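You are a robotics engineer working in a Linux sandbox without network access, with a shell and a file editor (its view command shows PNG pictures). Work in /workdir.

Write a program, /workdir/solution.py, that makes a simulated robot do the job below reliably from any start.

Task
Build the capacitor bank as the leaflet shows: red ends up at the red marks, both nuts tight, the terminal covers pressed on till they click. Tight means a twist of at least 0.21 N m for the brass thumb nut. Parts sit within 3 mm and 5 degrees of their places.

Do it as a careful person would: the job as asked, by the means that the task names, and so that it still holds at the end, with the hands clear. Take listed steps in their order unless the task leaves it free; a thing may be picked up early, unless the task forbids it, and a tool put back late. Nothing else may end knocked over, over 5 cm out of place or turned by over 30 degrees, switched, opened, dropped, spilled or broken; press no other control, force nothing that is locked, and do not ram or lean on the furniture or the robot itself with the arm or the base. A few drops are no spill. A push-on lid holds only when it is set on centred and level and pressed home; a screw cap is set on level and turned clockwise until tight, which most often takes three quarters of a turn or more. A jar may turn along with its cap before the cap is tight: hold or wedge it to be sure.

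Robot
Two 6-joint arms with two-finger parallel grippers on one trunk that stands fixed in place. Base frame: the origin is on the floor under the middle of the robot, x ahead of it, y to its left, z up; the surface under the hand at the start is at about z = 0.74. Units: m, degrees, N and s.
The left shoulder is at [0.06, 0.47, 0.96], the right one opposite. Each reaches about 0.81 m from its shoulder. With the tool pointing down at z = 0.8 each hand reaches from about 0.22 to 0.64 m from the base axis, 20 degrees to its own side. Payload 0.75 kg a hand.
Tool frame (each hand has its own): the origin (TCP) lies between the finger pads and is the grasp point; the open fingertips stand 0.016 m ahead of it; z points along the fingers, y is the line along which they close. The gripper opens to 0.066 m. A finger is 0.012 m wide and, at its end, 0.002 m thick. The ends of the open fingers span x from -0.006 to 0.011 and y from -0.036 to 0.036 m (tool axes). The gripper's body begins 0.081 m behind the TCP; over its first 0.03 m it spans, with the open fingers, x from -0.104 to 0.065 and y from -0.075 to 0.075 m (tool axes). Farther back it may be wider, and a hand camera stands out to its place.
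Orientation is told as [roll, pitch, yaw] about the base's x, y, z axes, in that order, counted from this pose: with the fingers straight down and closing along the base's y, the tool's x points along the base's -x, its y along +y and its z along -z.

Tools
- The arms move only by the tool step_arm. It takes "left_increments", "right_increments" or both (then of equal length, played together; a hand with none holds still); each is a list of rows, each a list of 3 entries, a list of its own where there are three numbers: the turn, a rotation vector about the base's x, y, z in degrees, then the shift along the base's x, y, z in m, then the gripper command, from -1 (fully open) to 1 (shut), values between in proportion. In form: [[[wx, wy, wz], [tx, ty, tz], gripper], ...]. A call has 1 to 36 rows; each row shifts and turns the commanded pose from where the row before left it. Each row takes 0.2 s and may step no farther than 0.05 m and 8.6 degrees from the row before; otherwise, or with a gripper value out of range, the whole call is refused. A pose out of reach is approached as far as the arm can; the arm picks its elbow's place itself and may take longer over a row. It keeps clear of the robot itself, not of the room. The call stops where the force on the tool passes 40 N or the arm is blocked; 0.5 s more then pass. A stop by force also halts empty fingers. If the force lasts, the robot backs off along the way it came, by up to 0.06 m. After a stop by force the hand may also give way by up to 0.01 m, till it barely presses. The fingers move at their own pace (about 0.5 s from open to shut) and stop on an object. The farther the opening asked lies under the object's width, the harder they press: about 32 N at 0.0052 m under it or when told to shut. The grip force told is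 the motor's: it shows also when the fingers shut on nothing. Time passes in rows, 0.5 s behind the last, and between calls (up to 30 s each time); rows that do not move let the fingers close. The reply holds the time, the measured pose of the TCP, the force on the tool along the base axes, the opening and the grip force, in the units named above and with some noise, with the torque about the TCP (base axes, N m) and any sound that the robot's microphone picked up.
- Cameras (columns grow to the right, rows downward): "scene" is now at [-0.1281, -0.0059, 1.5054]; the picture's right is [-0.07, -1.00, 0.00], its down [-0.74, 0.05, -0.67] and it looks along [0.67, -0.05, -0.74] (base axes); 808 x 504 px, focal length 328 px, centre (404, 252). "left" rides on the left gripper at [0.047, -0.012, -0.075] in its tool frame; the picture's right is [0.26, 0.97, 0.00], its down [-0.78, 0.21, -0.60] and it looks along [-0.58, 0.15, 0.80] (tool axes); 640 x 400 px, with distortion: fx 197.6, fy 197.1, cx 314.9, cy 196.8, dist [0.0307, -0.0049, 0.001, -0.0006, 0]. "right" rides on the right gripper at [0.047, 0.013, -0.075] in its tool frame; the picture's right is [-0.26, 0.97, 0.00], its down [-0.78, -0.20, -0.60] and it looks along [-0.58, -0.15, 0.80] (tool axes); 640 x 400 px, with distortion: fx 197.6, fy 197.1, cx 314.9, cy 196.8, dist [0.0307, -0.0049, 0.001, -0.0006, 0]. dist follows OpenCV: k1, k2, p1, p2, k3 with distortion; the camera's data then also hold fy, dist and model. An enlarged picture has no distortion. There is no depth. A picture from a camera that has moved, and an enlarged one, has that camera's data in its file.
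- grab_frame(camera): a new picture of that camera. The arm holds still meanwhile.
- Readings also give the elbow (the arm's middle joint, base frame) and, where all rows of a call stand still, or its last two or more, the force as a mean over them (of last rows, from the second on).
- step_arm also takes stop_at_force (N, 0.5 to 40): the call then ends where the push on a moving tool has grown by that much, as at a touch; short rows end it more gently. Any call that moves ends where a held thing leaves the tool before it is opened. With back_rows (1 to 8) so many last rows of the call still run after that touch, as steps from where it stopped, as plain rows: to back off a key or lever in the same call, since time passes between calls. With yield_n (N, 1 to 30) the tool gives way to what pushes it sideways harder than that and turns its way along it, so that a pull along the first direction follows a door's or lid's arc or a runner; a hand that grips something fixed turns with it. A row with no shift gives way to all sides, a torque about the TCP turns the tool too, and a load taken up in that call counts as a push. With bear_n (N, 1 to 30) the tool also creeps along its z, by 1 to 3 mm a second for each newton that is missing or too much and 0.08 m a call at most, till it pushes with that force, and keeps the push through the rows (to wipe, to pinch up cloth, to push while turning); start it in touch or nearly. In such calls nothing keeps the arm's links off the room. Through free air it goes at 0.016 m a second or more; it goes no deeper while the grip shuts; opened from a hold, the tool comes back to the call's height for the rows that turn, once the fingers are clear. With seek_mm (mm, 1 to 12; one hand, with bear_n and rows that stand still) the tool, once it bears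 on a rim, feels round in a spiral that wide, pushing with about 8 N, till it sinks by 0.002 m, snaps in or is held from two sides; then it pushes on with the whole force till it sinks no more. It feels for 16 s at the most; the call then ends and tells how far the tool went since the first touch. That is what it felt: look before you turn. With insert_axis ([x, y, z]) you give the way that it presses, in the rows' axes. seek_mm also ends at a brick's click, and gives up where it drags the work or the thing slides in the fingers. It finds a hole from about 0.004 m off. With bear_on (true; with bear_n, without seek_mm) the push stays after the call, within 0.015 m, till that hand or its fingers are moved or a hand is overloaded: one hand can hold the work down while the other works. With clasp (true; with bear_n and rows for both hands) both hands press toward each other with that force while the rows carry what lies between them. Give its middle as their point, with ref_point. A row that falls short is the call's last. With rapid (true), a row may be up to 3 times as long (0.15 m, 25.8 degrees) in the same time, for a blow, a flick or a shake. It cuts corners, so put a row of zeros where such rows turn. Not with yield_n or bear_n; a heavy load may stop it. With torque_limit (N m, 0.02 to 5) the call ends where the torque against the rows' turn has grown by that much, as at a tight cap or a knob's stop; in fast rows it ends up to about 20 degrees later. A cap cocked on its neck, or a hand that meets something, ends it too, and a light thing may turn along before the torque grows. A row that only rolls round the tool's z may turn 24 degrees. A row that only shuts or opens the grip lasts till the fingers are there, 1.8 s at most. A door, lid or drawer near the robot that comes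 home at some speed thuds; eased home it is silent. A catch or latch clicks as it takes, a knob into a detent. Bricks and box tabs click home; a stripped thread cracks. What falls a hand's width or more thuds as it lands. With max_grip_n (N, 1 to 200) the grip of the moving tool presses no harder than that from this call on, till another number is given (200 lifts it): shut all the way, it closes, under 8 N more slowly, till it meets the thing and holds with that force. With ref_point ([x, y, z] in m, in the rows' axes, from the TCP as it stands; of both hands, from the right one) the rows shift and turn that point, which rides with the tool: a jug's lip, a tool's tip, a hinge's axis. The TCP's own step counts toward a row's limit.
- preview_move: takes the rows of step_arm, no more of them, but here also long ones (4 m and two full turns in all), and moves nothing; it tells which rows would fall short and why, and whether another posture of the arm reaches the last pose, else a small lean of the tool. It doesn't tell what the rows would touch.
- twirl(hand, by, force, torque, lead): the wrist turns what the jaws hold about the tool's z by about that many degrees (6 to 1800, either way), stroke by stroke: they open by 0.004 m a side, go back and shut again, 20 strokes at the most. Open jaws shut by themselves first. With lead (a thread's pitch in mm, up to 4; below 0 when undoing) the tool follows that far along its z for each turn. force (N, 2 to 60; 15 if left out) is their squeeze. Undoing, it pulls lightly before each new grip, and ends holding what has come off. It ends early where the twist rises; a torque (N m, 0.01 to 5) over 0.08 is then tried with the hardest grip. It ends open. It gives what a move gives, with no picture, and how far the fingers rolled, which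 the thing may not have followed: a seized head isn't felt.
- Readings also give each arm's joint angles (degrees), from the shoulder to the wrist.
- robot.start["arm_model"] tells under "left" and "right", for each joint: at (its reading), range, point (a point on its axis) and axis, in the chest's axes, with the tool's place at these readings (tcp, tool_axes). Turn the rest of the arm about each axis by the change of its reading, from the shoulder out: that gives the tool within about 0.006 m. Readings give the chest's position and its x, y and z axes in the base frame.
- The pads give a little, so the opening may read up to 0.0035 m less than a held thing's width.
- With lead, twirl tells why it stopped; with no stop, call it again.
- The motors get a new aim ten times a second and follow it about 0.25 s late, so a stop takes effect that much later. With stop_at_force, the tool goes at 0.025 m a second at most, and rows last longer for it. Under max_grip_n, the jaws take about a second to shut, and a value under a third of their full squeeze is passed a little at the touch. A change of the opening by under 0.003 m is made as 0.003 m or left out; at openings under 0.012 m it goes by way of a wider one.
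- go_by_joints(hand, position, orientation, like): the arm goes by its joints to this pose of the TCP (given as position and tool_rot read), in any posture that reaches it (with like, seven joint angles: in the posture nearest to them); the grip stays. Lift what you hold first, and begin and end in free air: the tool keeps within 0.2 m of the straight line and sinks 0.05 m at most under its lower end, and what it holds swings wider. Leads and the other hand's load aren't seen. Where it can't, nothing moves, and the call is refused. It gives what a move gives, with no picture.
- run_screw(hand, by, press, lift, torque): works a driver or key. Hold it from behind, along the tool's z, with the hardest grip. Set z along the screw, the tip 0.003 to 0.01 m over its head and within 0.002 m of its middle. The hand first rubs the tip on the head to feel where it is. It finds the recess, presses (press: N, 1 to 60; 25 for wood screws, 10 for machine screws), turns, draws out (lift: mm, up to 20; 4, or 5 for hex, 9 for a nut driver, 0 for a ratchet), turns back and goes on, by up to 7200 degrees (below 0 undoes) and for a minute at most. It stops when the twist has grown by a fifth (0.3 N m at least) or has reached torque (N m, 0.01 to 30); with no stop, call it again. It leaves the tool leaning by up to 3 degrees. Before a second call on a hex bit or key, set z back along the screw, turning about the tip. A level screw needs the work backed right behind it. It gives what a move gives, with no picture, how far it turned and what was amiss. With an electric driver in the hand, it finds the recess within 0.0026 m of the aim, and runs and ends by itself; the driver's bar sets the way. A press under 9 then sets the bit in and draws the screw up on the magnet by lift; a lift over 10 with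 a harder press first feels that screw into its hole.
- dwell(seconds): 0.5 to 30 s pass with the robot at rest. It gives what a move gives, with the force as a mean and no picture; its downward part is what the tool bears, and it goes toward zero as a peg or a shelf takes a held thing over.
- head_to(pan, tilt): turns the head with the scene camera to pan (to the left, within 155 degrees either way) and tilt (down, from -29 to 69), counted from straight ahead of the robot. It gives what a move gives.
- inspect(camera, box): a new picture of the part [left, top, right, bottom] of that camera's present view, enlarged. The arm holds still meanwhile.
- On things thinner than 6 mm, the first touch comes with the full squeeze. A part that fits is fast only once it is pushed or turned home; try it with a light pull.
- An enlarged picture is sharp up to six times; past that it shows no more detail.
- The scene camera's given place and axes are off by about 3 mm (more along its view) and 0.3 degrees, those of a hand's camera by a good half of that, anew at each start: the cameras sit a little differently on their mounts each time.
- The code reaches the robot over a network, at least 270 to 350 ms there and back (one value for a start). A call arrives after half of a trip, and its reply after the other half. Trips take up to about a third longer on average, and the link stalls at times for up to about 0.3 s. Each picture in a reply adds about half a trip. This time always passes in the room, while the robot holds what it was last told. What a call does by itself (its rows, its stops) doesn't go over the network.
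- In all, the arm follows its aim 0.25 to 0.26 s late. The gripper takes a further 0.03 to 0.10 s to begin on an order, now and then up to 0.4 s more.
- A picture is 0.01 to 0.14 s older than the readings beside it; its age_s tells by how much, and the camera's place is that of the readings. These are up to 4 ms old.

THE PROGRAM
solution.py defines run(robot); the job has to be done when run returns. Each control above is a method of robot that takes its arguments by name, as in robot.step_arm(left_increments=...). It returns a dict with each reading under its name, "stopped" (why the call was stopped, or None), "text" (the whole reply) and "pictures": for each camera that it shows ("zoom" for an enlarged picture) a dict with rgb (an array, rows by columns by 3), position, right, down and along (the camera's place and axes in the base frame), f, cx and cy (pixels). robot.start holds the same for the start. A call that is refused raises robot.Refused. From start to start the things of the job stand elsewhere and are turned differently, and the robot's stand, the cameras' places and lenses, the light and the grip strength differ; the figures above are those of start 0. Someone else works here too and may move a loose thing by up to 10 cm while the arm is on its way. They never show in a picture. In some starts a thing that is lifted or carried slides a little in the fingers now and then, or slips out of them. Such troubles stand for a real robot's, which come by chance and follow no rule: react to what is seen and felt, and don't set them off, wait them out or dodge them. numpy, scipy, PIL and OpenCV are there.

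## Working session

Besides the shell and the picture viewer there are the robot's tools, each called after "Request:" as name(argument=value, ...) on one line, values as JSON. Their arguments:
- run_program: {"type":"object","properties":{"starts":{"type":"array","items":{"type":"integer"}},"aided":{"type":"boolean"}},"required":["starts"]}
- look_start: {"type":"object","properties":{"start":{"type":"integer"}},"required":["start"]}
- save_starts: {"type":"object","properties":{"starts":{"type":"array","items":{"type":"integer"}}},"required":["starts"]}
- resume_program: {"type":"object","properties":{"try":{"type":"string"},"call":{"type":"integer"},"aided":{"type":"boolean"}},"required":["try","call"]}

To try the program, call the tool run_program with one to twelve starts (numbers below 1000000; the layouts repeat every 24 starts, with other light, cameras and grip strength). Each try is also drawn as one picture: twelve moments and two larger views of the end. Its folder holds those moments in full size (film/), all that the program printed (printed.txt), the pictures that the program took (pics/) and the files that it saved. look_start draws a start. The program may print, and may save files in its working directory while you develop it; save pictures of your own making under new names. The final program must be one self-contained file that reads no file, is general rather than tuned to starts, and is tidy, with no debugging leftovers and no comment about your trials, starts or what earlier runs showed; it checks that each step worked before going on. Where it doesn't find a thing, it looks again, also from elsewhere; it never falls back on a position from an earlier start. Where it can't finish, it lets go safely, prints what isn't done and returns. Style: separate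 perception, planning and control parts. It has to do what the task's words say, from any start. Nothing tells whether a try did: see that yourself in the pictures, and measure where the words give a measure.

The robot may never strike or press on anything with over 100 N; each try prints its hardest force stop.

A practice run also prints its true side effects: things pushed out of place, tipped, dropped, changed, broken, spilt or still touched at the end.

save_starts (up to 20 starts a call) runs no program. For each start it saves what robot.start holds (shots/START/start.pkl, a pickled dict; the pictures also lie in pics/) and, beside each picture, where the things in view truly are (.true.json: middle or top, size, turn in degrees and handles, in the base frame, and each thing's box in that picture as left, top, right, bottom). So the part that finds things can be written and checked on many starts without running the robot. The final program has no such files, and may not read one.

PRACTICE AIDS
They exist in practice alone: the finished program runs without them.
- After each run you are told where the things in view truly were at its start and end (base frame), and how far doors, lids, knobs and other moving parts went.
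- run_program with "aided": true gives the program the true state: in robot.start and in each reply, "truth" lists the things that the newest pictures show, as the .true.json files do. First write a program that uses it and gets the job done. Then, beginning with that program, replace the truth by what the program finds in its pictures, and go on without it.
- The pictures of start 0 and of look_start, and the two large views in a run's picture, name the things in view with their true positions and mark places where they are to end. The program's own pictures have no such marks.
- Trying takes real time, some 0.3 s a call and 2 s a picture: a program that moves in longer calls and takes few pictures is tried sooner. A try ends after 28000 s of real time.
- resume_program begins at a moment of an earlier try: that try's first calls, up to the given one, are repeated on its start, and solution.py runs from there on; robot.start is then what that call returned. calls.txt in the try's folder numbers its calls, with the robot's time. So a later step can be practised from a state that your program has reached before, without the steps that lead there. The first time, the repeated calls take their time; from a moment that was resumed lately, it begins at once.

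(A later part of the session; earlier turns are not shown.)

```bash
cd /workdir/dev; cat src/00_head* src/10_shapes* src/15_parts*
```

```text
"""Builds the capacitor bank of the leaflet with two arms.

The file has five parts: geometry, the shapes of the parts, perception, planning and control.
Lengths are in metres and angles in radians, except in the shape tables, which are in millimetres.
"""
import functools
import itertools

import cv2
import numpy as np
from scipy.spatial import ConvexHull
from scipy.spatial.transform import Rotation

cv2.setNumThreads(1)

# ======================================================================================
# Geometry
# ======================================================================================

MM = 1e-3
DEG = np.pi / 180
X, Y, Z = np.eye(3)


def unit(v):
    v = np.asarray(v, float)
    return v / np.maximum(np.linalg.norm(v, axis=-1, keepdims=True), 1e-12)


def size(v):
    return float(np.linalg.norm(v))


def turn(rotvec):
    return Rotation.from_rotvec(rotvec).as_matrix()


def rotvec(R):
    return Rotation.from_matrix(R).as_rotvec()


def swing(a, b):
    """The least rotation that takes direction a to direction b."""
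    axis = np.cross(a, b)
    if size(axis) < 1e-9:
        axis = np.cross(a, X if abs(unit(a)[0]) < 0.9 else Y) * 1e-9
    return turn(unit(axis) * np.arctan2(size(axis), np.dot(a, b)))


def angle(a, b):
    return float(np.arctan2(size(np.cross(a, b)), np.dot(a, b)))


def pose(p=(0, 0, 0), R=None):
    T = np.eye(4)
    T[:3, 3] = p
    if R is not None:
        T[:3, :3] = R
    return T


def inverse(T):
    return pose(-T[:3, :3].T @ T[:3, 3], T[:3, :3].T)


def carry(T, points):
    return np.asarray(points) @ T[:3, :3].T + T[:3, 3]


def shifted(T, shift):
    return pose(T[:3, 3] + shift, T[:3, :3])


def turned(T, R, pivot):
    return pose(pivot + R @ (T[:3, 3] - pivot), R @ T[:3, :3])


def nudged(T, twist):
    """T after a twist: a shift, then a rotation vector about T's origin, both in base axes."""
    return pose(T[:3, 3] + twist[:3], turn(twist[3:]) @ T[:3, :3])


def twist_between(A, B):
    return np.r_[B[:3, 3] - A[:3, 3], rotvec(B[:3, :3] @ A[:3, :3].T)]


def slack(shift_mm, turn_deg, axes=None):
    """How far a pose may be off, as columns of twists (one standard deviation each)."""
    spread = np.r_[np.ones(3) * shift_mm * MM, np.ones(3) * turn_deg * DEG]
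    basis = np.kron(np.eye(2), np.eye(3) if axes is None else axes) * spread
    return basis[:, spread > 0]


def covariance(basis):
    return basis @ basis.T
# ======================================================================================
# Shapes of the parts (millimetres)
# ======================================================================================

# The colour qualities by which an edge is told from its background.
PALE, DARK, RED, BLUE, GREEN, BRASS, STEEL, PLAIN = range(8)   # a plain edge shows only from close by
NONE = -1
TELLING = [BLUE, RED, GREEN, BRASS, DARK, STEEL, PALE, NONE]   # of two tints that meet, the earlier tells more


class Drum:
    """An upright solid cylinder."""

    def __init__(self, x, y, radius, low, high):
        self.centre = np.array([x, y]) * MM
        self.radius, self.low, self.high = radius * MM, low * MM, high * MM

    def blocks(self, start, ray):
        flat, run = start[:, :2] - self.centre, ray[:, :2]
        a, b = (run * run).sum(1) + 1e-15, (flat * run).sum(1)
        root = b * b - a * ((flat * flat).sum(1) - self.radius ** 2)
        half = np.sqrt(np.maximum(root, 0))
        rise = np.where(np.abs(ray[:, 2]) < 1e-9, 1e-9, ray[:, 2])
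        ends = (np.array([[self.low], [self.high]]) - start[:, 2]) / rise
        enter = np.maximum(np.maximum((-b - half) / a, ends.min(0)), 0)
        leave = np.minimum(np.minimum((-b + half) / a, ends.max(0)), 1)
        return (root > 0) & (enter < leave)

    def distance(self, points):
        side = np.linalg.norm(points[..., :2] - self.centre, axis=-1) - self.radius
        end = np.maximum(self.low - points[..., 2], points[..., 2] - self.high)
        return np.hypot(np.maximum(side, 0), np.maximum(end, 0)) + np.minimum(np.maximum(side, end), 0)

    def surface(self, step):
        heights = np.linspace(self.low, self.high, int((self.high - self.low) / step) + 2)
        rings = [(self.radius, z) for z in heights] + [(r, z) for r in np.arange(0, self.radius, step) for z in heights[[0, -1]]]
        return np.array([(*(self.centre + r * np.array([np.cos(a), np.sin(a)])), z)
                         for r, z in rings for a in np.arange(0, 2 * np.pi, step / max(r, step))])


class Hull:
    """A convex solid, which may have upright round holes (x, y, radius)."""

    def __init__(self, corners, holes=(), margin=0.0):
        self.corners = np.array(corners, float) * MM
        self.planes = np.unique(ConvexHull(self.corners).equations.round(7), axis=0)
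        self.planes[:, 3] -= margin * MM
        self.holes = np.array(holes, float).reshape(-1, 3) * MM

    def blocks(self, start, ray):
        height = start @ self.planes[:, :3].T + self.planes[:, 3]
        rate = ray @ self.planes[:, :3].T
        at = -height / np.where(np.abs(rate) < 1e-12, 1e-12, rate)
        enter = np.where(rate <= -1e-12, at, 0).max(1).clip(0)
        leave = np.where(rate > -1e-12, at, 1).min(1).clip(None, 1)
        hit = enter < leave
        for x, y, radius in self.holes:
            ends = [start[:, :2] + t[:, None] * ray[:, :2] - (x, y) for t in (enter, leave)]
            hit &= np.linalg.norm(ends, axis=2).max(0) > radius
        return hit

    def distance(self, points):
        return (points @ self.planes[:, :3].T + self.planes[:, 3]).max(-1)

    def surface(self, step):
        points = [self.corners]
        for triangle in self.corners[ConvexHull(self.corners).simplices]:
            count = int(size(np.ptp(triangle, axis=0)) / step * 1.5) + 1
            points.append(np.array([(i, j, count - i - j) for i in range(count + 1) for j in range(count + 1 - i)])
                          @ triangle / count)
        points = np.vstack(points)
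        return points[np.unique(np.round(points / step), axis=0, return_index=True)[1]]


def box(xs, ys, zs, holes=(), margin=0.0):
    return Hull(list(itertools.product(xs, ys, zs)), holes, margin)


def rectangle(x, y, half_x, half_y, corner=0.0, step=3.0):
    """Samples of an outline: places, outward normals and lengths."""
    rows = []
    for normal in np.array([[1.0, 0], [0, 1], [-1, 0], [0, -1]]):
        along = np.array([-normal[1], normal[0]])
        out, half = (half_x, half_y - corner) if normal[0] else (half_y, half_x - corner)
        count = max(1, round(2 * half / step))
        for s in (np.arange(count) + 0.5) / count * 2 - 1:
            rows.append([*((x, y) + normal * out + along * s * half), *normal, 2 * half / count])
        if corner:
            slant = unit(normal + along)
            rows.append([*((x, y) + normal * (out - corner) + along * half + slant * corner), *slant, corner])
    return np.array(rows)


def circle(x, y, radius, step=3.0, hole=False):
    count = max(16, round(2 * np.pi * radius / step))
    around = np.arange(count) * 2 * np.pi / count
    radial = np.c_[np.cos(around), np.sin(around)]
    return np.c_[(x, y) + radius * radial, -radial if hole else radial, np.full(count, 2 * np.pi * radius / count)]


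class Shape:
    """The edges, round flanks and solids of a part, in its own frame."""

    def __init__(self):
        self.edges = np.zeros((0, 22))
        self.flanks = []
        self.solids = []

    def probes(self):
        """Points all over the surface, the closer the smaller the solid."""
        return np.vstack([solid.surface(0.006 if len(self.edges) else 0.012) for solid in self.solids])

    def bounds(self):
        return self.probes.min(0), self.probes.max(0)

    def distance(self, points):
        return np.min([solid.distance(points) for solid in self.solids], 0)

    def add_edge(self, outline, z, first, second, crease=NONE):
        """An edge between two faces, each given as (normal, way into the face, tint).

        The directions are (outward, upward) pairs. Where both faces show, the first has more of the crease's tint.
        """
        count = len(outline)
        out = np.c_[outline[:, 2:4], np.zeros(count)]
        directions = [d[0] * out + d[1] * Z for face in (first, second) for d in face[:2]]
        rows = np.c_[outline[:, :2] * MM, np.full(count, z * MM), np.cross(Z, out), np.hstack(directions),
                     np.tile([first[2], second[2], crease], (count, 1)), outline[:, 4] * MM]
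        self.edges = np.vstack([self.edges, rows])

    def add_paint(self, outline, z, tint):
        self.add_edge(outline, z, ((0, 1), (-1, 0), tint), ((0, 1), (1, 0), NONE), tint)

    def add_plate(self, half_x, half_y, corner, low, high, tint, holes=(), step=3.0, crease=PALE, foot=None):
        foot = tint if foot is None else foot
        for outline in [rectangle(0, 0, half_x, half_y, corner, step)] + [circle(*h, step, True) for h in holes]:
            self.add_edge(outline, high, ((0, 1), (-1, 0), tint), ((1, 0), (0, -1), foot), crease)
            self.add_edge(outline, low, ((0, -1), (-1, 0), tint), ((1, 0), (0, 1), foot))
        self.solids.append(box((-half_x, half_x), (-half_y, half_y), (low, high), holes))
        return self

    def add_lathe(self, profile, y=0.0, step=3.0):
        """A round body. The profile runs upward as (radius, z, tint of the face that begins there)."""
        faces = []
        for (r0, z0, tint), (r1, z1, _) in zip(profile, profile[1:]):
            run = unit([r1 - r0, z1 - z0])
            faces.append(((run[1], -run[0]), run, tint))
            if z1 > z0:
                self.solids.append(Drum(0, y, min(r0, r1), z0, z1))
            if r0 == r1 and z1 - z0 > 2.5 and tint != NONE:
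                self.flanks.append((y * MM, r0 * MM, z0 * MM, z1 * MM, tint, step * MM))
        for (radius, z, _), below, above in zip(profile[1:], faces, faces[1:]):
            pair = sorted([(below[0], -below[1], below[2]), above], key=lambda face: TELLING.index(face[2]))
            crease = pair[0][2] if pair[0][2] != pair[1][2] or pair[0][2] == NONE else PLAIN
            self.add_edge(circle(0, y, radius, step), z, *pair, crease)
        return self

    def outline(self, eye):
        """The edges that face a camera at eye: places, tangents, ways into the part, tints and lengths."""
        e = self.edges
        sight = unit(eye - e[:, :3])
        first, second = (e[:, 6:9] * sight).sum(1), (e[:, 12:15] * sight).sum(1)
        tint = np.where(first > 0, np.where(second > 0, e[:, 20], e[:, 18]), np.where(second > 0, e[:, 19], NONE))
        lift = unit(e[:, 6:9] + e[:, 12:15])
        flatter = np.where((first > second)[:, None], e[:, 9:12], -e[:, 15:18])
        inward = np.where((np.minimum(first, second) > 0)[:, None], flatter, -lift)
        rows = [np.c_[e[:, :6], inward, lift, tint, e[:, 21]][tint != NONE]]
        for y, radius, low, high, tint, step in self.flanks:
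            away = eye[:2] - (0, y)
            if size(away) > radius * 1.05:
                count = max(2, round((high - low) / step))
                for side in (-1, 1):
                    around = np.arctan2(away[1], away[0]) + side * np.arccos(radius / size(away))
                    out = np.array([np.cos(around), np.sin(around), 0])
                    row = np.tile(np.r_[radius * out + y * Y, Z, -out, out, tint, (high - low) / count], (count, 1))
                    row[:, 2] = low + (np.arange(count) + 0.5) / count * (high - low)
                    rows.append(row)
        return np.vstack(rows)
# The holder's frame: origin on its floor, y along the row of cells toward the red end, z up.
SLOTS = [130 - 52 * k for k in range(6)]
POSTS = (184, -184)
POST_TOP = 118


def holder_shape():
    shape = Shape().add_plate(37.2, 204.3, 5, -14, 0, DARK, step=8, crease=NONE, foot=NONE)
    for side in (-1, 1):
        for y in POSTS:
            shape.add_paint(rectangle(25 * side, y, 8.2, 16.2), 0, RED if y > 0 else PALE)
        for y in SLOTS[0::2]:
            long, short = rectangle(33 * side, y, 1.4, 8.2, step=2), rectangle(33 * side, y, 4.5, 1.4, step=1.5)
            shape.add_paint(long[np.abs(long[:, 1] - y) > 2.5], 0, RED)
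            shape.add_paint(short[np.abs(short[:, 0] - 33 * side) > 2.5], 0, RED)
        for y in SLOTS[1::2]:
            shape.add_paint(rectangle(33 * side, y, 1.4, 8.2, step=2), 0, PALE)
        shape.solids += [box((21 * side, 28 * side), (y - 11, y + 11), (0, 15)) for y in SLOTS]
    for y in POSTS:
        shape.add_lathe([(9, 0, DARK), (9, 64, DARK), (4, 64, STEEL), (4, POST_TOP - 1.5, STEEL),
                         (3, POST_TOP, STEEL), (0, POST_TOP, NONE)], y)
    return shape


def cell_shape():
    """Origin in the middle, z toward the red end."""
    return Shape().add_lathe([
        (0, -44.5, STEEL), (4.8, -44.5, STEEL), (6, -43.3, STEEL), (6, -40, STEEL), (13, -40, STEEL), (13, -38, STEEL),
        (21, -38, STEEL), (23, -36, STEEL), (23, -26, BLUE), (23, 26, RED), (23, 36, RED), (21, 38, RED),
        (13, 38, STEEL), (13, 40, STEEL), (6, 40, STEEL), (6, 43.3, STEEL), (4.8, 44.5, STEEL), (0, 44.5, NONE)])


def terminal_shape(tint):
    return Shape().add_lathe([(0, 0, BRASS), (14, 0, BRASS), (14, 4.5, BRASS), (13.5, 5, BRASS), (9, 5, tint),
                              (9, 15.5, tint), (7.4, 17.5, tint), (4, 17.5, BRASS), (4, 31.5, BRASS),
                              (3, 33, BRASS), (0, 33, NONE)], step=2)


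def knurl_shape():
    """The nut as it shows from close by, with its 24 teeth."""
    shape, around = Shape(), np.arange(49) * np.pi / 24
    corners = np.where(np.arange(49) % 2, 13.3, 14)[:, None] * np.c_[np.cos(around), np.sin(around)]
    runs = np.diff(corners, axis=0)
    teeth = np.c_[corners[:-1] + runs / 2, unit(runs[:, ::-1] * (1, -1)), np.linalg.norm(runs, axis=1)]
    bore, hub = circle(0, 0, 4.3, 2, hole=True), circle(0, 0, 8, 2)
    for outline, z, up, tint in ((teeth, 13, 1, BRASS), (teeth, 4, -1, BRASS), (hub, 0, -1, BRASS),
                                 (bore, 13, 1, PLAIN), (bore, 0, -1, PLAIN)):
        shape.add_edge(outline, z, ((0, up), (-1, 0), tint), ((1, 0), (0, -up), tint), PLAIN)
    shape.solids = [Drum(0, 0, 13.3, 4, 13), Drum(0, 0, 8, 0, 4)]
    return shape


def cover_shape(tint):
    return Shape().add_lathe([(0, 0, tint), (10, 0, tint), (10, 17, tint), (8.75, 20.8, tint), (0, 20.8, NONE)], step=2)


def finger_shape(side):
    """One finger in the tool's frame, with the hand shut."""
    shape = Shape()
    blade = [(6, 0, 18), (-6, 0, 18), (6, 2.5, 18), (-6, 2.5, 18), (18, 7, -36), (22, 19.5, -38), (-33, 10, -54),
             (-33, 26, -54), (20, 8, -59), (20, 26, -59)]
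    knuckle = [(x, y, z) for x, z in [(18, -36), (24, -42), (26, -51), (23, -57), (0, -57)] for y in (8, 26)]
    root = itertools.product((-23, 21), (8, 26), (-57, -90))
    shape.solids = [Hull(np.array(list(corners)) * (1, side, 1), margin=1.0) for corners in (blade, knuckle, root)]
    return shape


def blocks(*solids):
    """A shape without edges: it only hides things and stands in the way."""
    shape = Shape()
    shape.solids = list(solids)
    return shape


POST_HOLES = [(0, y, 4.7) for y in POSTS]
SHAPES = {
    "holder": holder_shape(),
    "cell": cell_shape(),
    "link": Shape().add_plate(11.9, 39, 3, -2.5, 2.5, STEEL, [(0, 26, 6.8), (0, -26, 6.8)], crease=STEEL, foot=NONE),
    "spacer": Shape().add_plate(29, 198, 4, -3, 3, PALE, [(0, y, 23.7) for y in SLOTS] + POST_HOLES, 5, foot=NONE),
    "bar": Shape().add_plate(17, 198, 4, -5, 5, GREEN, [(0, 130, 10.5), (0, -130, 10.5)] + POST_HOLES, 5),
    "red terminal": terminal_shape(RED),
    "white terminal": terminal_shape(STEEL),
    "nut": Shape().add_lathe([(0, 0, NONE), (8, 0, NONE), (8, 4, NONE), (13.6, 4, BRASS), (13.6, 13, BRASS),
                              (4.3, 13, STEEL), (0, 13, NONE)], step=2),
    "red cover": cover_shape(RED),
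    "black cover": cover_shape(DARK),
}
KNURL = knurl_shape()
FINGERS = {side: finger_shape(side) for side in (-1, 1)}
HAND = blocks(box((-104, 65), (-75, 75), (-111, -81)), box((-60, 45), (-40, 40), (-230, -111)),
              box((38, 65), (-25, 25), (-81, -64)))
LIMB = blocks(box((-32, 32), (-32, 32), (-25, 325)))
DECK = blocks(box((-400, 185), (-700, 700), (700, 835)))   # the robot's own, in the base frame
LEAFLET = blocks(Hull([(x, y, z) for x, z in [(211, -14), (355, 256), (355, -14)] for y in (-212, 212)]))   # from the holder
```

```bash
cd /workdir/dev; cat src/20_vision* src/25_finder*
```

```text
# ======================================================================================
# Perception: fitting shapes to pictures
# ======================================================================================

class Body:
    """A thing with a shape and a believed pose in the base frame."""

    def __init__(self, shape, T, kind=""):
        self.shape, self.T, self.kind = shape, T, kind

    @property
    def p(self):
        return self.T[:3, 3]

    @property
    def axis(self):
        return self.T[:3, 2]


def tints(rgb):
    """The colour qualities of white-balanced pixels (0 to 1), in the order of their numbers."""
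    r, g, b = rgb[..., 0], rgb[..., 1], rgb[..., 2]
    warm = np.minimum(r, g)
    low, high = np.minimum(warm, b), np.maximum(np.maximum(r, g), b)
    scale = 1 / (high + 0.06)
    pale = 0.45 * np.log(low + 0.04)
    return np.stack([pale, -0.45 * np.log(high + 0.04),
                     np.maximum((r - np.maximum(g, b)) * scale - 0.15, 0),
                     np.maximum((b - np.maximum(r, g)) * scale, 0),
                     np.maximum((g - np.maximum(r, b)) * scale, 0) * 2,
                     np.maximum((warm - b - 2 * np.maximum(g - r, 0)) * scale, 0) * 1.2,
                     pale, 0 * pale], -1)


def greyness(rgb):
    """1 for pixels without colour, 0 for those with a clear one."""
    return np.clip((0.42 - np.ptp(rgb, axis=-1) / (rgb.max(-1) + 0.1)) / 0.14, 0, 1)


class View:
    """A picture. Its camera sits at mount in the frame T, which is the hand for a hand's camera."""

    def __init__(self, picture, T, mount, white=(1, 1, 1)):
        self.rgb = picture["rgb"].astype(np.float32) / (255 * np.array(white, np.float32))
        self.focal = np.array([picture["f"], picture.get("fy", picture["f"])])
        self.centre = np.array([picture["cx"], picture["cy"]]) - 0.5
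        self.bend = picture.get("dist")
        self.T, self.mount = T, mount
        self.screens = []   # bodies that only hide others
        self.plain = 0.6    # how much a sharp edge counts if its colours are off, as they are in the hand's shade

    @property
    def camera(self):
        return self.T @ self.mount

    def grain(self):
        """The contrast that the picture's noise gives to a step of two pixels."""
        rows = sum(self.rgb[k:k - 3:6] for k in range(3)) / 3
        return np.median(np.linalg.norm(rows[:, 2::3] - rows[:, :-2:3], axis=2) / (rows[:, 1:-1:3].mean(2) + 0.15))

    def project(self, points):
        """Pixels of points; those behind or far beside the camera come out far off the picture."""
        local = carry(inverse(self.camera), points)
        flat = local[..., :2] / np.maximum(local[..., 2:], 1e-4)
        if self.bend is not None:
            k1, k2, p1, p2, _ = self.bend
            a, b = flat[..., 0], flat[..., 1]
            square = np.minimum(a * a + b * b, 5.0)
            flat = flat * (1 + k1 * square + k2 * square ** 2)[..., None] + np.stack(
                [2 * p1 * a * b + p2 * (square + 2 * a * a), p1 * (square + 2 * b * b) + 2 * p2 * a * b], -1
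            ) * (square < 5.0)[..., None]
        return np.where(local[..., 2:] > 1e-3, flat * self.focal + self.centre, -1e4)

    def rays(self, pixels):
        flat = (np.array(pixels, float) - self.centre) / self.focal
        if self.bend is not None:
            flat = cv2.undistortPoints(flat.reshape(-1, 1, 2), np.eye(3), np.array(self.bend)).reshape(flat.shape)
        return unit(np.concatenate([flat, np.ones_like(flat[..., :1])], -1) @ self.camera[:3, :3].T)

    def on_level(self, pixels, z):
        rays, eye = self.rays(pixels), self.camera[:3, 3]
        return eye + rays * (z - eye[2]) / rays[..., 2:]

    def inside(self, pixels, border=3):
        return ((pixels > border) & (pixels < np.array(self.rgb.shape[1::-1]) - 1 - border)).all(-1)

    def sample(self, pixels):
        pixels = pixels.astype(np.float32)
        return cv2.remap(self.rgb, pixels[..., 0], pixels[..., 1], cv2.INTER_LINEAR, borderMode=cv2.BORDER_REPLICATE)

    def hidden(self, points, bodies):
        covered = np.zeros(len(points), bool)
        for body in list(bodies) + self.screens:
            back = inverse(body.T)
            open_ones = np.flatnonzero(~covered)
            start = carry(back, points[open_ones])
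            ray = carry(back, self.camera[:3, 3]) - start
            for solid in body.shape.solids:
                covered[open_ones[solid.blocks(start, ray)]] = True
        return covered


class Trace:
    """The edges of some bodies that should show in a view."""

    def __init__(self, view, bodies, others=()):
        self.view, self.bodies = view, bodies
        eye = view.camera[:3, 3]
        rows = [body.shape.outline(carry(inverse(body.T), eye)) for body in bodies]
        self.owner = np.repeat(np.arange(len(bodies)), [len(r) for r in rows])
        self.rows = np.vstack(rows)
        self.update()
        self.keep(view.inside(self.pixels) & (self.weight > 0.02) & ((self.tint != PLAIN) | (view.plain > 0)))
        lifted = self.points + 0.5 * MM * (self.world[:, 3] + unit(eye - self.points))
        self.keep(~view.hidden(lifted, list(bodies) + [b for b in others if b not in bodies]))

    def keep(self, chosen):
        self.rows, self.owner = self.rows[chosen], self.owner[chosen]
        self.update()

    def update(self):
        """Projects the edges anew from the present poses."""
        poses = np.array([body.T for body in self.bodies])[self.owner]
        self.world = np.einsum("nij,nkj->nki", poses[:, :3, :3], self.rows[:, :12].reshape(-1, 4, 3))
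        self.points = self.world[:, 0] + poses[:, :3, 3]
        self.tint = self.rows[:, 12].astype(int)
        self.pixels = self.view.project(self.points)
        along, inward = (self.view.project(self.points + 1e-4 * self.world[:, k]) - self.pixels for k in (1, 2))
        self.normal = unit(along[:, ::-1] * (1, -1))
        self.normal *= np.where((self.normal * inward).sum(1) < 0, -1, 1)[:, None]
        self.weight = np.minimum(np.linalg.norm(along, axis=1) / 1e-4 * self.rows[:, 13] / 5, 1.5)

    @property
    def keys(self):
        """For each edge: its tint * 8 + the direction of its normal, in eighths of a turn."""
        return self.tint * 8 + np.round(np.arctan2(self.normal[:, 1], self.normal[:, 0]) / (np.pi / 4)).astype(int) % 8

    def motion(self, thing):
        """How the pixels move with a twist of a body or of the view (rows by 2 by 6)."""
        camera = self.view.camera
        local = carry(inverse(camera), self.points)
        per_shift = (camera[:3, :2].T[None] - (local[:, :2] / local[:, 2:])[:, :, None] * camera[:3, 2]) \
            * (self.view.focal[0] / local[:, 2])[:, None, None]
        rates = np.concatenate([per_shift, np.cross((self.points - thing.T[:3, 3])[:, None], per_shift)], 2)
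        if thing is self.view:
            return -rates
        return rates * np.array([body is thing for body in self.bodies])[self.owner][:, None, None]

    def match(self, reach):
        """Looks for each edge along its normal. Gives the offsets in pixels and how sure each is (0 to 1)."""
        if not len(self.rows):
            return np.zeros(0), np.zeros(0)
        stride = 0.5 if reach < 5 else 1.0
        pad, near = int(2 / stride), int(1 / stride)
        steps = np.arange(-round(reach / stride) - pad, round(reach / stride) + pad + 1) * stride
        line = self.pixels[:, None] + steps[:, None] * self.normal[:, None]
        aside = (np.clip(1.5 * self.weight, 1.1, 2.2)[:, None] * self.normal[:, ::-1] * (1, -1))[:, None]
        colours = sum(self.view.sample(line + k * aside) for k in (-1, 0, 1)) / 3
        quality = np.take_along_axis(tints(colours), self.tint[:, None, None], 2)[..., 0]
        count, span = len(steps) - 2 * pad, int(np.ceil(1.5 / stride))

        def change(values, offset, width):
            return values[:, pad + offset + width:][:, :count] - values[:, pad + offset - width:][:, :count]

        rise = change(quality, 0, span)
        rise = np.where((self.tint == STEEL)[:, None], np.abs(rise) * greyness(colours[:, 2 * pad:]), rise)
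        before, here, after = (np.linalg.norm(change(colours, k, near), axis=2) for k in (-1, 0, 1))
        contrast = here / (colours[:, pad:-pad].mean(2) + 0.15)
        sharp = self.view.plain * np.clip((contrast - 2.2 * min(np.median(contrast), 1.5 * self.view.grain) - 0.01) / 0.06, 0, 1)
        sure = np.maximum(np.clip((rise - 0.02) / 0.13, 0, 1) * (here > 0.025), sharp) * (here >= before) * (here >= after)
        offsets = steps[pad:-pad]
        best = np.argmax(sure * (1 + np.clip(rise, 0, 0.6)) * np.exp(-(offsets / reach) ** 2), 1)
        before, here, after, sure = (a[np.arange(len(best)), best] for a in (before, here, after, sure))
        fine = 0.5 * (before - after) / np.minimum(before - 2 * here + after, -1e-6)
        return offsets[best] + stride * np.clip(fine, -0.5, 0.5), sure

    def support(self, body=None):
        """The share of the edges that the picture bears out, and how much edge is in sight."""
        offsets, sure = self.match(2.5)
        tolerance = np.clip(0.35 * MM * self.view.focal[0] / np.linalg.norm(self.points - self.view.camera[:3, 3], axis=1), 1.2, 2.2)
        weight = self.weight * np.array([body in (None, b) for b in self.bodies])[self.owner]
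        seen = (np.abs(offsets) < tolerance) * np.minimum(2 * sure, 1)
        telling = weight * np.where(self.tint >= STEEL, 0.35, 1)
        return float(telling @ seen / (telling.sum() + 1e-6)), float(weight.sum())


BLUR = 0.4   # pixels by which all edges of a picture may lie inside or outside their true places


def refine(views, bodies, free, others=(), reaches=(6, 3, 2), priors=None):
    """Moves the free things ({view or body: slack}) till the bodies' edges lie on those in the pictures.

    The slack counts from the pose in priors, or else from the present one. Gives the traces and, for each free
    thing, the covariance of its twist.
    """
    origin = {thing: (priors or {}).get(thing, thing.T) for thing in free}
    ends = np.cumsum([0] + [basis.shape[1] for basis in free.values()])
    part = {thing: slice(a, b) for thing, a, b in zip(free, ends, ends[1:])}
    x = np.concatenate([np.linalg.lstsq(basis, twist_between(origin[thing], thing.T), rcond=None)[0]
                        for thing, basis in free.items()] + [[0]])
    for number, reach in enumerate(reaches):
        if number in (0, len(reaches) - 1):
            traces = [Trace(view, bodies, others) for view in views]
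        for _ in range(2):
            rates, offsets, weights = [], [], []
            for trace in traces:
                offset, sure = trace.match(reach)
                rates.append(np.column_stack([np.einsum("ni,nij->nj", trace.normal, trace.motion(thing)) @ basis
                                              for thing, basis in free.items()] + [np.full(len(offset), BLUR)]))
                offsets.append(offset)
                weights.append(sure * trace.weight / 0.45 ** 2)
            rates, offsets, weights = np.vstack(rates), np.concatenate(offsets), np.concatenate(weights)
            step, x[-1] = np.zeros(len(x)), 0
            for width in np.array([0.6, 0.4, 0.25, 0.25]) * reach:
                robust = weights / (1 + ((offsets - rates @ step) / width) ** 2) ** 2
                firmness = rates.T @ (rates * robust[:, None]) + np.eye(len(x))
                step = np.linalg.solve(firmness, rates.T @ (robust * offsets) - x)
            x = x + step
            for thing, basis in free.items():
                thing.T = nudged(origin[thing], basis @ x[part[thing]])
            for trace in traces:
                trace.update()
    spread = np.linalg.inv(firmness)
    return traces, {thing: basis @ spread[part[thing], part[thing]] @ basis.T for thing, basis in free.items()}


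def edges_in(image, low, high):
    """The rows, columns and uphill directions of the edges in an image with one channel or more."""
    dx, dy = (cv2.Sobel(image * 1000, cv2.CV_32F, a, 1 - a).reshape(*image.shape[:2], -1) for a in (1, 0))
    steepest = np.argmax(dx ** 2 + dy ** 2, 2)[..., None]
    dx, dy = (np.take_along_axis(d, steepest, 2)[..., 0] for d in (dx, dy))
    rows, columns = np.nonzero(cv2.Canny(dx.astype(np.int16), dy.astype(np.int16), low, high, L2gradient=True))
    return rows, columns, np.arctan2(dy[rows, columns], dx[rows, columns])


def edge_distances(view, window, keys, shrink):
    """For each key (tint * 8 + direction): the distance from each pixel of the window to such an edge."""
    (left, top), (right, bottom) = window
    patch = cv2.resize(view.rgb[top:bottom, left:right], None, fx=1 / shrink, fy=1 / shrink,
                       interpolation=cv2.INTER_AREA)
    smooth = cv2.GaussianBlur(patch, (0, 0), 0.8)
    qualities = tints(smooth)
    maps = np.zeros((len(keys),) + patch.shape[:2], np.float32)

    def distances(rows, columns, chosen):
        clear = np.ones(patch.shape[:2], np.uint8)
        clear[rows[chosen], columns[chosen]] = 0
        return np.minimum(cv2.distanceTransform(clear, cv2.DIST_L2, 3), 100) * shrink

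    for tint in set(keys // 8):
        rows, columns, heading = edges_in(qualities[..., tint], 200, 330)
        for index in np.flatnonzero(keys // 8 == tint):
            way = keys[index] % 8 * np.pi / 4
            agree = np.cos(heading - way)
            chosen = agree > 0.78
            if tint == STEEL:
                within = patch[(rows + round(2 * np.sin(way))).clip(0, len(patch) - 1),
                               (columns + round(2 * np.cos(way))).clip(0, patch.shape[1] - 1)]
                chosen = (np.abs(agree) > 0.78) & (greyness(within) > 0.5)
            maps[index] = distances(rows, columns, chosen)
    if view.plain:
        rows, columns, heading = edges_in(0.45 * np.log(smooth + 0.12), 90, 160)
        for way in range(4):
            any_edge = distances(rows, columns, np.abs(np.cos(heading - way * np.pi / 4)) > 0.85)
            maps[keys % 4 == way] = np.minimum(maps[keys % 4 == way], 1.5 * any_edge + 1)
    return maps


def search(view, bodies, thing, basis, others=(), count=1200):
    """Moves one thing (the view or a body), within its slack, to where the edges fit best."""
    trace = Trace(view, bodies, others)
    if len(trace.rows) < 8:
        return
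    dice = np.random.default_rng(0)
    if len(trace.rows) > 220:
        trace.keep(dice.choice(len(trace.rows), 220, replace=False, p=trace.weight / trace.weight.sum()))
        trace.weight = np.ones(220)
    rates = trace.motion(thing) @ basis
    metric = np.einsum("nij,nik->jk", rates, rates) / len(rates)
    spread = np.sqrt(np.trace(metric))
    if spread < 1.5:
        return
    limit = np.array(view.rgb.shape[1::-1])
    window = np.clip([trace.pixels.min(0) - 3 * spread - 8, trace.pixels.max(0) + 3 * spread + 8], 0, limit).astype(int)
    keys, layer = np.unique(trace.keys, return_inverse=True)
    shrink = 2 if np.prod(window[1] - window[0]) > 90000 else 1
    maps = edge_distances(view, window, keys, shrink)
    weight = trace.weight / trace.weight.sum()
    flat_rates = rates.reshape(-1, basis.shape[1]).T.astype(np.float32) / shrink
    base = ((trace.pixels - window[0] + 0.5) / shrink).astype(np.float32)

    def cost(tries, cap):
        at = (base + (tries.astype(np.float32) @ flat_rates).reshape(len(tries), -1, 2)).astype(np.int32)
        far = maps[layer, at[..., 1].clip(0, maps.shape[1] - 1), at[..., 0].clip(0, maps.shape[2] - 1)]
        return np.minimum(far / cap, 1) @ weight + 0.004 * (tries ** 2).sum(1)

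    tries = dice.normal(size=(count, basis.shape[1])) * dice.uniform(0.3, 1.6, (count, 1))
    for cap in np.geomspace(max(0.7 * spread, 3.0), 2.5, 7):
        best = tries[np.argsort(cost(tries, cap))[:24]]
        stride = np.linalg.cholesky(np.linalg.inv(np.eye(len(metric)) * 4 + metric / (0.25 * cap) ** 2))
        steps = dice.normal(size=(count // 2, len(metric))) * dice.uniform(0.3, 1.5, (count // 2, 1))
        tries = np.vstack([best, best[dice.integers(24, size=count // 2)] + steps @ stride.T])
    thing.T = nudged(thing.T, basis @ tries[np.argmin(cost(tries, 2.5))])


def locate(view, bodies, thing, basis, others=(), free=None, priors=None):
    """Finds the pose of one thing within its slack, refined along with all free things. Gives the trace and its covariance.

    The fit starts both from a search and from the expected pose; the one that the picture bears out better is kept.
    """
    free = free or {thing: basis}
    expected = {each: each.T for each in free}
    search(view, bodies, thing, basis, others)
    fits = []
    for start in [thing.T] + [expected[thing]] * (size(twist_between(thing.T, expected[thing])) > 0):
        for each in free:
            each.T = start if each is thing else expected[each]
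        (trace,), spreads = refine([view], bodies, free, others, priors={**expected, **(priors or {})})
        fits.append((trace.support()[0], trace, spreads[thing], {each: each.T for each in free}))
        if fits[-1][0] > 0.85:
            break
    _, trace, spread, poses = max(fits, key=lambda fit: fit[0])
    for each, T in poses.items():
        each.T = T
    return trace, spread


def fit_teeth(view, nut, basis, others, expected):
    """Refines a nut's pose on its teeth, whose turn is unknown. Gives the trace."""
    fits, free = [], np.c_[basis, slack(0, np.array([0, 0, 3]), nut.T[:3, :3])]
    for spin in np.arange(0, 15, 3) * DEG:
        probe = Body(KNURL, nut.T @ pose(R=about(2, spin)))
        fits += refine([view], [probe], {probe: free}, others, (8, 4, 2), {probe: expected @ pose(R=about(2, spin))})[0]
    trace = max(fits, key=lambda fit: fit.support()[0])
    nut.T = pose(trace.bodies[0].p, swing(nut.axis, trace.bodies[0].axis) @ nut.T[:3, :3])
    return trace


def credible(trace):
    """Whether a picture bears out enough of a fit. The more edge is in sight, the smaller a share will do."""
    share, in_sight = trace.support()
    return in_sight > 10 and share > np.interp(in_sight, (100, 300), (0.56, 0.43))
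# ======================================================================================
# Perception: finding the parts on the table
# ======================================================================================

TABLE = 0.74
BENCH = np.array([[0.20, -0.66], [0.78, 0.40]])   # the corners of the stretch of table that is searched
COUNTS = {"holder": 1, "bar": 1, "spacer": 1, "cell": 6, "link": 5, "red terminal": 1, "white terminal": 1, "nut": 2,
          "red cover": 1, "black cover": 1}
ON_SIDE = turn(Y * np.pi / 2)
UPSIDE_DOWN = turn(X * np.pi)


def rest_poses(kind, fallen=False):
    """The ways in which a part may lie over the base's origin: as it was laid out, or after a fall."""
    def ways(height, R=np.eye(3), yaws=(0,)):
        return [pose((0, 0, TABLE + height * MM), turn(Z * yaw * DEG) @ R) for yaw in yaws]

    if kind == "holder":
        return ways(14, yaws=[a + b for a in (0, 180) for b in range(-6, 7, 3)])
    if kind in ("spacer", "bar"):
        heights = (20, -SHAPES[kind].bounds[0][2] / MM)
        return [T for h in heights for T in ways(h, yaws=range(-90, 90, 3))] if fallen else ways(20, yaws=range(-9, 10, 3))
    if kind == "cell":
        return ways(37, ON_SIDE, range(0, 360, 18)) if fallen else ways(52) + ways(52, UPSIDE_DOWN) + ways(23, ON_SIDE, range(0, 360, 18))
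    if kind == "link":
        return ways(2.5 if fallen else 16.5, yaws=range(0, 180, 12))
    if not fallen:
        return ways(0)
    if kind == "nut":
        return ways(13, UPSIDE_DOWN) + ways(13.5, ON_SIDE, range(0, 360, 30))
    if kind.endswith("cover"):
        return ways(20.8, UPSIDE_DOWN) + ways(10, ON_SIDE, range(0, 360, 30))
    return ways(13, turn(Y * 108 * DEG), range(0, 360, 24))


def settled(body):
    """The pose that a body takes when it is let go: laid on the nearest of its ways to rest."""
    rest = max(rest_poses(body.kind) + rest_poses(body.kind, True), key=lambda T: T[:3, 2] @ body.axis - 5 * abs(T[2, 3] - body.p[2]))
    level = unit(body.axis * (1, 1, 0)) * size(rest[:2, 2]) + Z * rest[2, 2]
    return pose((*body.p[:2], rest[2, 3]), swing(body.axis, level) @ body.T[:3, :3])


def lying_slack(body, shift_mm, yaw_deg, height_mm=1.0, tilt_deg=0.3):
    """The slack of a thing that lies on something level."""
    return slack(np.array([shift_mm, shift_mm, height_mm]), np.array([tilt_deg, tilt_deg, yaw_deg]))


def stitch(wide, tiles):
    """Joins enlarged pictures, given by their boxes, into one, with the brightness of the wide picture."""
    boxes = np.array(list(tiles))
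    zoom = round(next(iter(tiles.values()))["f"] / wide["f"])
    left, top = boxes[:, :2].min(0)
    rgb = np.zeros((*(boxes[:, 2:].max(0) - (left, top))[::-1] * zoom, 3), np.float32)
    for (x0, y0, x1, y1), tile in tiles.items():
        model = wide["rgb"][y0:y1, x0:x1]
        small = cv2.resize(tile["rgb"], model.shape[1::-1], interpolation=cv2.INTER_AREA)
        fair = np.maximum(model, small).max(2) < 245
        gain = (model[fair].sum(0) + 1.0) / (small[fair].sum(0) + 1.0)
        rgb[(y0 - top) * zoom:(y1 - top) * zoom, (x0 - left) * zoom:(x1 - left) * zoom] = tile["rgb"] * gain
    return dict(wide, rgb=rgb, f=wide["f"] * zoom, cx=(wide["cx"] - left) * zoom, cy=(wide["cy"] - top) * zoom)


def white_of(view):
    """The colour in which a camera sees the pale table."""
    spots = np.stack(np.meshgrid(*np.linspace(*BENCH, 60).T, [TABLE]), -1).reshape(-1, 3)
    pixels = view.project(spots)
    colours = view.sample(pixels[view.inside(pixels)][None])[0]
    colours = colours[(colours.max(1) < 0.98) & (colours.min(1) > 0.55 * colours.max(1))]
    white = np.median(colours[colours.sum(1) >= np.median(colours.sum(1))], 0) if len(colours) > 30 else np.ones(3)
    return white / white.max()


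def overlap(a, b):
    """Whether two bodies take up the same room."""
    return size(a.p - b.p) < 18 * MM or any(one.shape.distance(carry(inverse(one.T), other.p + 3 * MM * Z)) < 0
                                            for one, other in ((a, b), (b, a)))


def least_mark(kind):
    """The share of its edges that must show for a part to count as found."""
    return 0.7 if kind == "link" else 0.55


def level_grid(half, step):
    steps = np.arange(-half, half + step / 2, step)
    return np.stack(np.meshgrid(steps, steps, [0]), -1).reshape(-1, 3)


class Finder:
    """Searches a view for parts, by the distance of their edges from those in the picture."""

    PATCH, STEP, SHRINK = 0.15, 0.005, 2

    def __init__(self, view):
        self.view = view
        self.maps = edge_distances(view, ((0, 0), view.rgb.shape[1::-1]), np.arange(56), self.SHRINK)

    def misfit(self, points, keys, offsets, reach):
        """How far the edge points, at each offset, lie from like edges in the picture: 0 to 1 at reach."""
        view = self.view
        local = carry(inverse(view.camera), points).astype(np.float32) \
            + (offsets @ view.camera[:3, :3]).astype(np.float32)[:, None]
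        columns, rows = (((local[..., k] / local[..., 2] * view.focal[k] + view.centre[k] + 0.5) / self.SHRINK)
                         .astype(np.int32).clip(0, self.maps.shape[2 - k] - 1) for k in (0, 1))
        return np.minimum(self.maps[keys, rows, columns] / (reach * view.focal[0] / local[0, 0, 2]), 1).mean(1)

    def guesses(self, kind, rests, area, screens):
        """Poses that a kind of part may have within an area, the likeliest first."""
        dice, coarse, fine = np.random.default_rng(0), [], []
        offsets = level_grid(self.PATCH / 2, self.STEP)
        for x, y in itertools.product(*(np.arange(a, b, self.PATCH) + self.PATCH / 2 for a, b in area.T)):
            spots = offsets + (x, y, rests[0][2, 3] + 0.012)
            taken = self.view.hidden(spots, screens) | (spots[:, :2] > area[1]).any(1) \
                | ~self.view.inside(self.view.project(spots))
            for rest in rests:
                body = Body(SHAPES[kind], shifted(rest, (x, y, 0)))
                trace = Trace(self.view, [body])
                if len(trace.rows) < 12 or taken.all():
                    continue
                trace.keep(dice.choice(len(trace.rows), 64, p=trace.weight / trace.weight.sum()))
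                cost = self.misfit(trace.points, trace.keys, offsets, 1.4 * self.STEP) + taken
                for _ in range(6):
                    best = np.argmin(cost)
                    coarse.append((cost[best], shifted(body.T, offsets[best]), trace.points - body.p, trace.keys))
                    cost[np.abs(offsets - offsets[best]).max(1) < 0.015] = 1
        offsets = level_grid(self.STEP, self.STEP / 4)
        for _, T, spokes, keys in sorted(coarse, key=lambda item: item[0])[:400]:
            yaws = [turn(Z * k * min(0.002 / np.abs(spokes).max(), 0.06)) for k in range(-3, 4)]
            cost = np.array([self.misfit(T[:3, 3] + spokes @ R.T, keys, offsets, 0.5 * self.STEP) for R in yaws])
            yaw, best = np.unravel_index(np.argmin(cost), cost.shape)
            fine.append((cost.min(), shifted(turned(T, yaws[yaw], T[:3, 3]), offsets[best])))
        return [T for _, T in sorted(fine, key=lambda item: item[0])]

    def mark(self, body, others):
        """How well the picture bears a body out; a half-hidden one counts for less."""
        share, in_sight = Trace(self.view, [body], others).support()
        core = carry(body.T, (body.shape.probes[::3] + body.shape.probes.mean(0)) / 2)
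        shown = min(in_sight / (Trace(self.view, [body]).weight.sum() + 1e-6),
                    1.2 - self.view.hidden(core, [other for other in others if other is not body]).mean())
        return share * np.interp(shown, (0, 0.4, 1), (0, 0.8, 1))

    def find(self, kind, count, known, area=BENCH, fallen=False):
        """Up to count parts of a kind, other than the known bodies."""
        long = kind in ("holder", "spacer", "bar")
        tried, pool, sure = [], [], []
        for T in self.guesses(kind, rest_poses(kind, fallen), area, [b for b in known if not len(b.shape.edges)]):
            body = Body(SHAPES[kind], T, kind)
            if sum(size(T[:3, 3] - p) < 0.015 for p in tried) > 2 or any(overlap(body, b) for b in known + sure):
                continue
            tried.append(body.p)
            locate(self.view, [body], body, lying_slack(body, 3, 1.5 if long else 8), known + sure)
            if not any(overlap(body, b) for b in known):
                pool.append(body)
                if self.mark(body, known + sure) > {"cell": 0.68, "link": 0.8}.get(kind, 0.88 if long else 0.75) and not any(overlap(body, b) for b in sure):
                    sure.append(body)
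            if len(sure) == count or len(tried) > 12 + 6 * count:
                break
        found = []
        while pool and len(found) < count:
            marks = [self.mark(body, known + found) for body in pool]
            note(kind, np.sort(marks)[::-1][:3], len(tried), pool[np.argmax(marks)].p)  #DEV
            if max(marks) < least_mark(kind):
                break
            found.append(pool[np.argmax(marks)])
            pool = [body for body in pool if not overlap(body, found[-1])]
        return found
```

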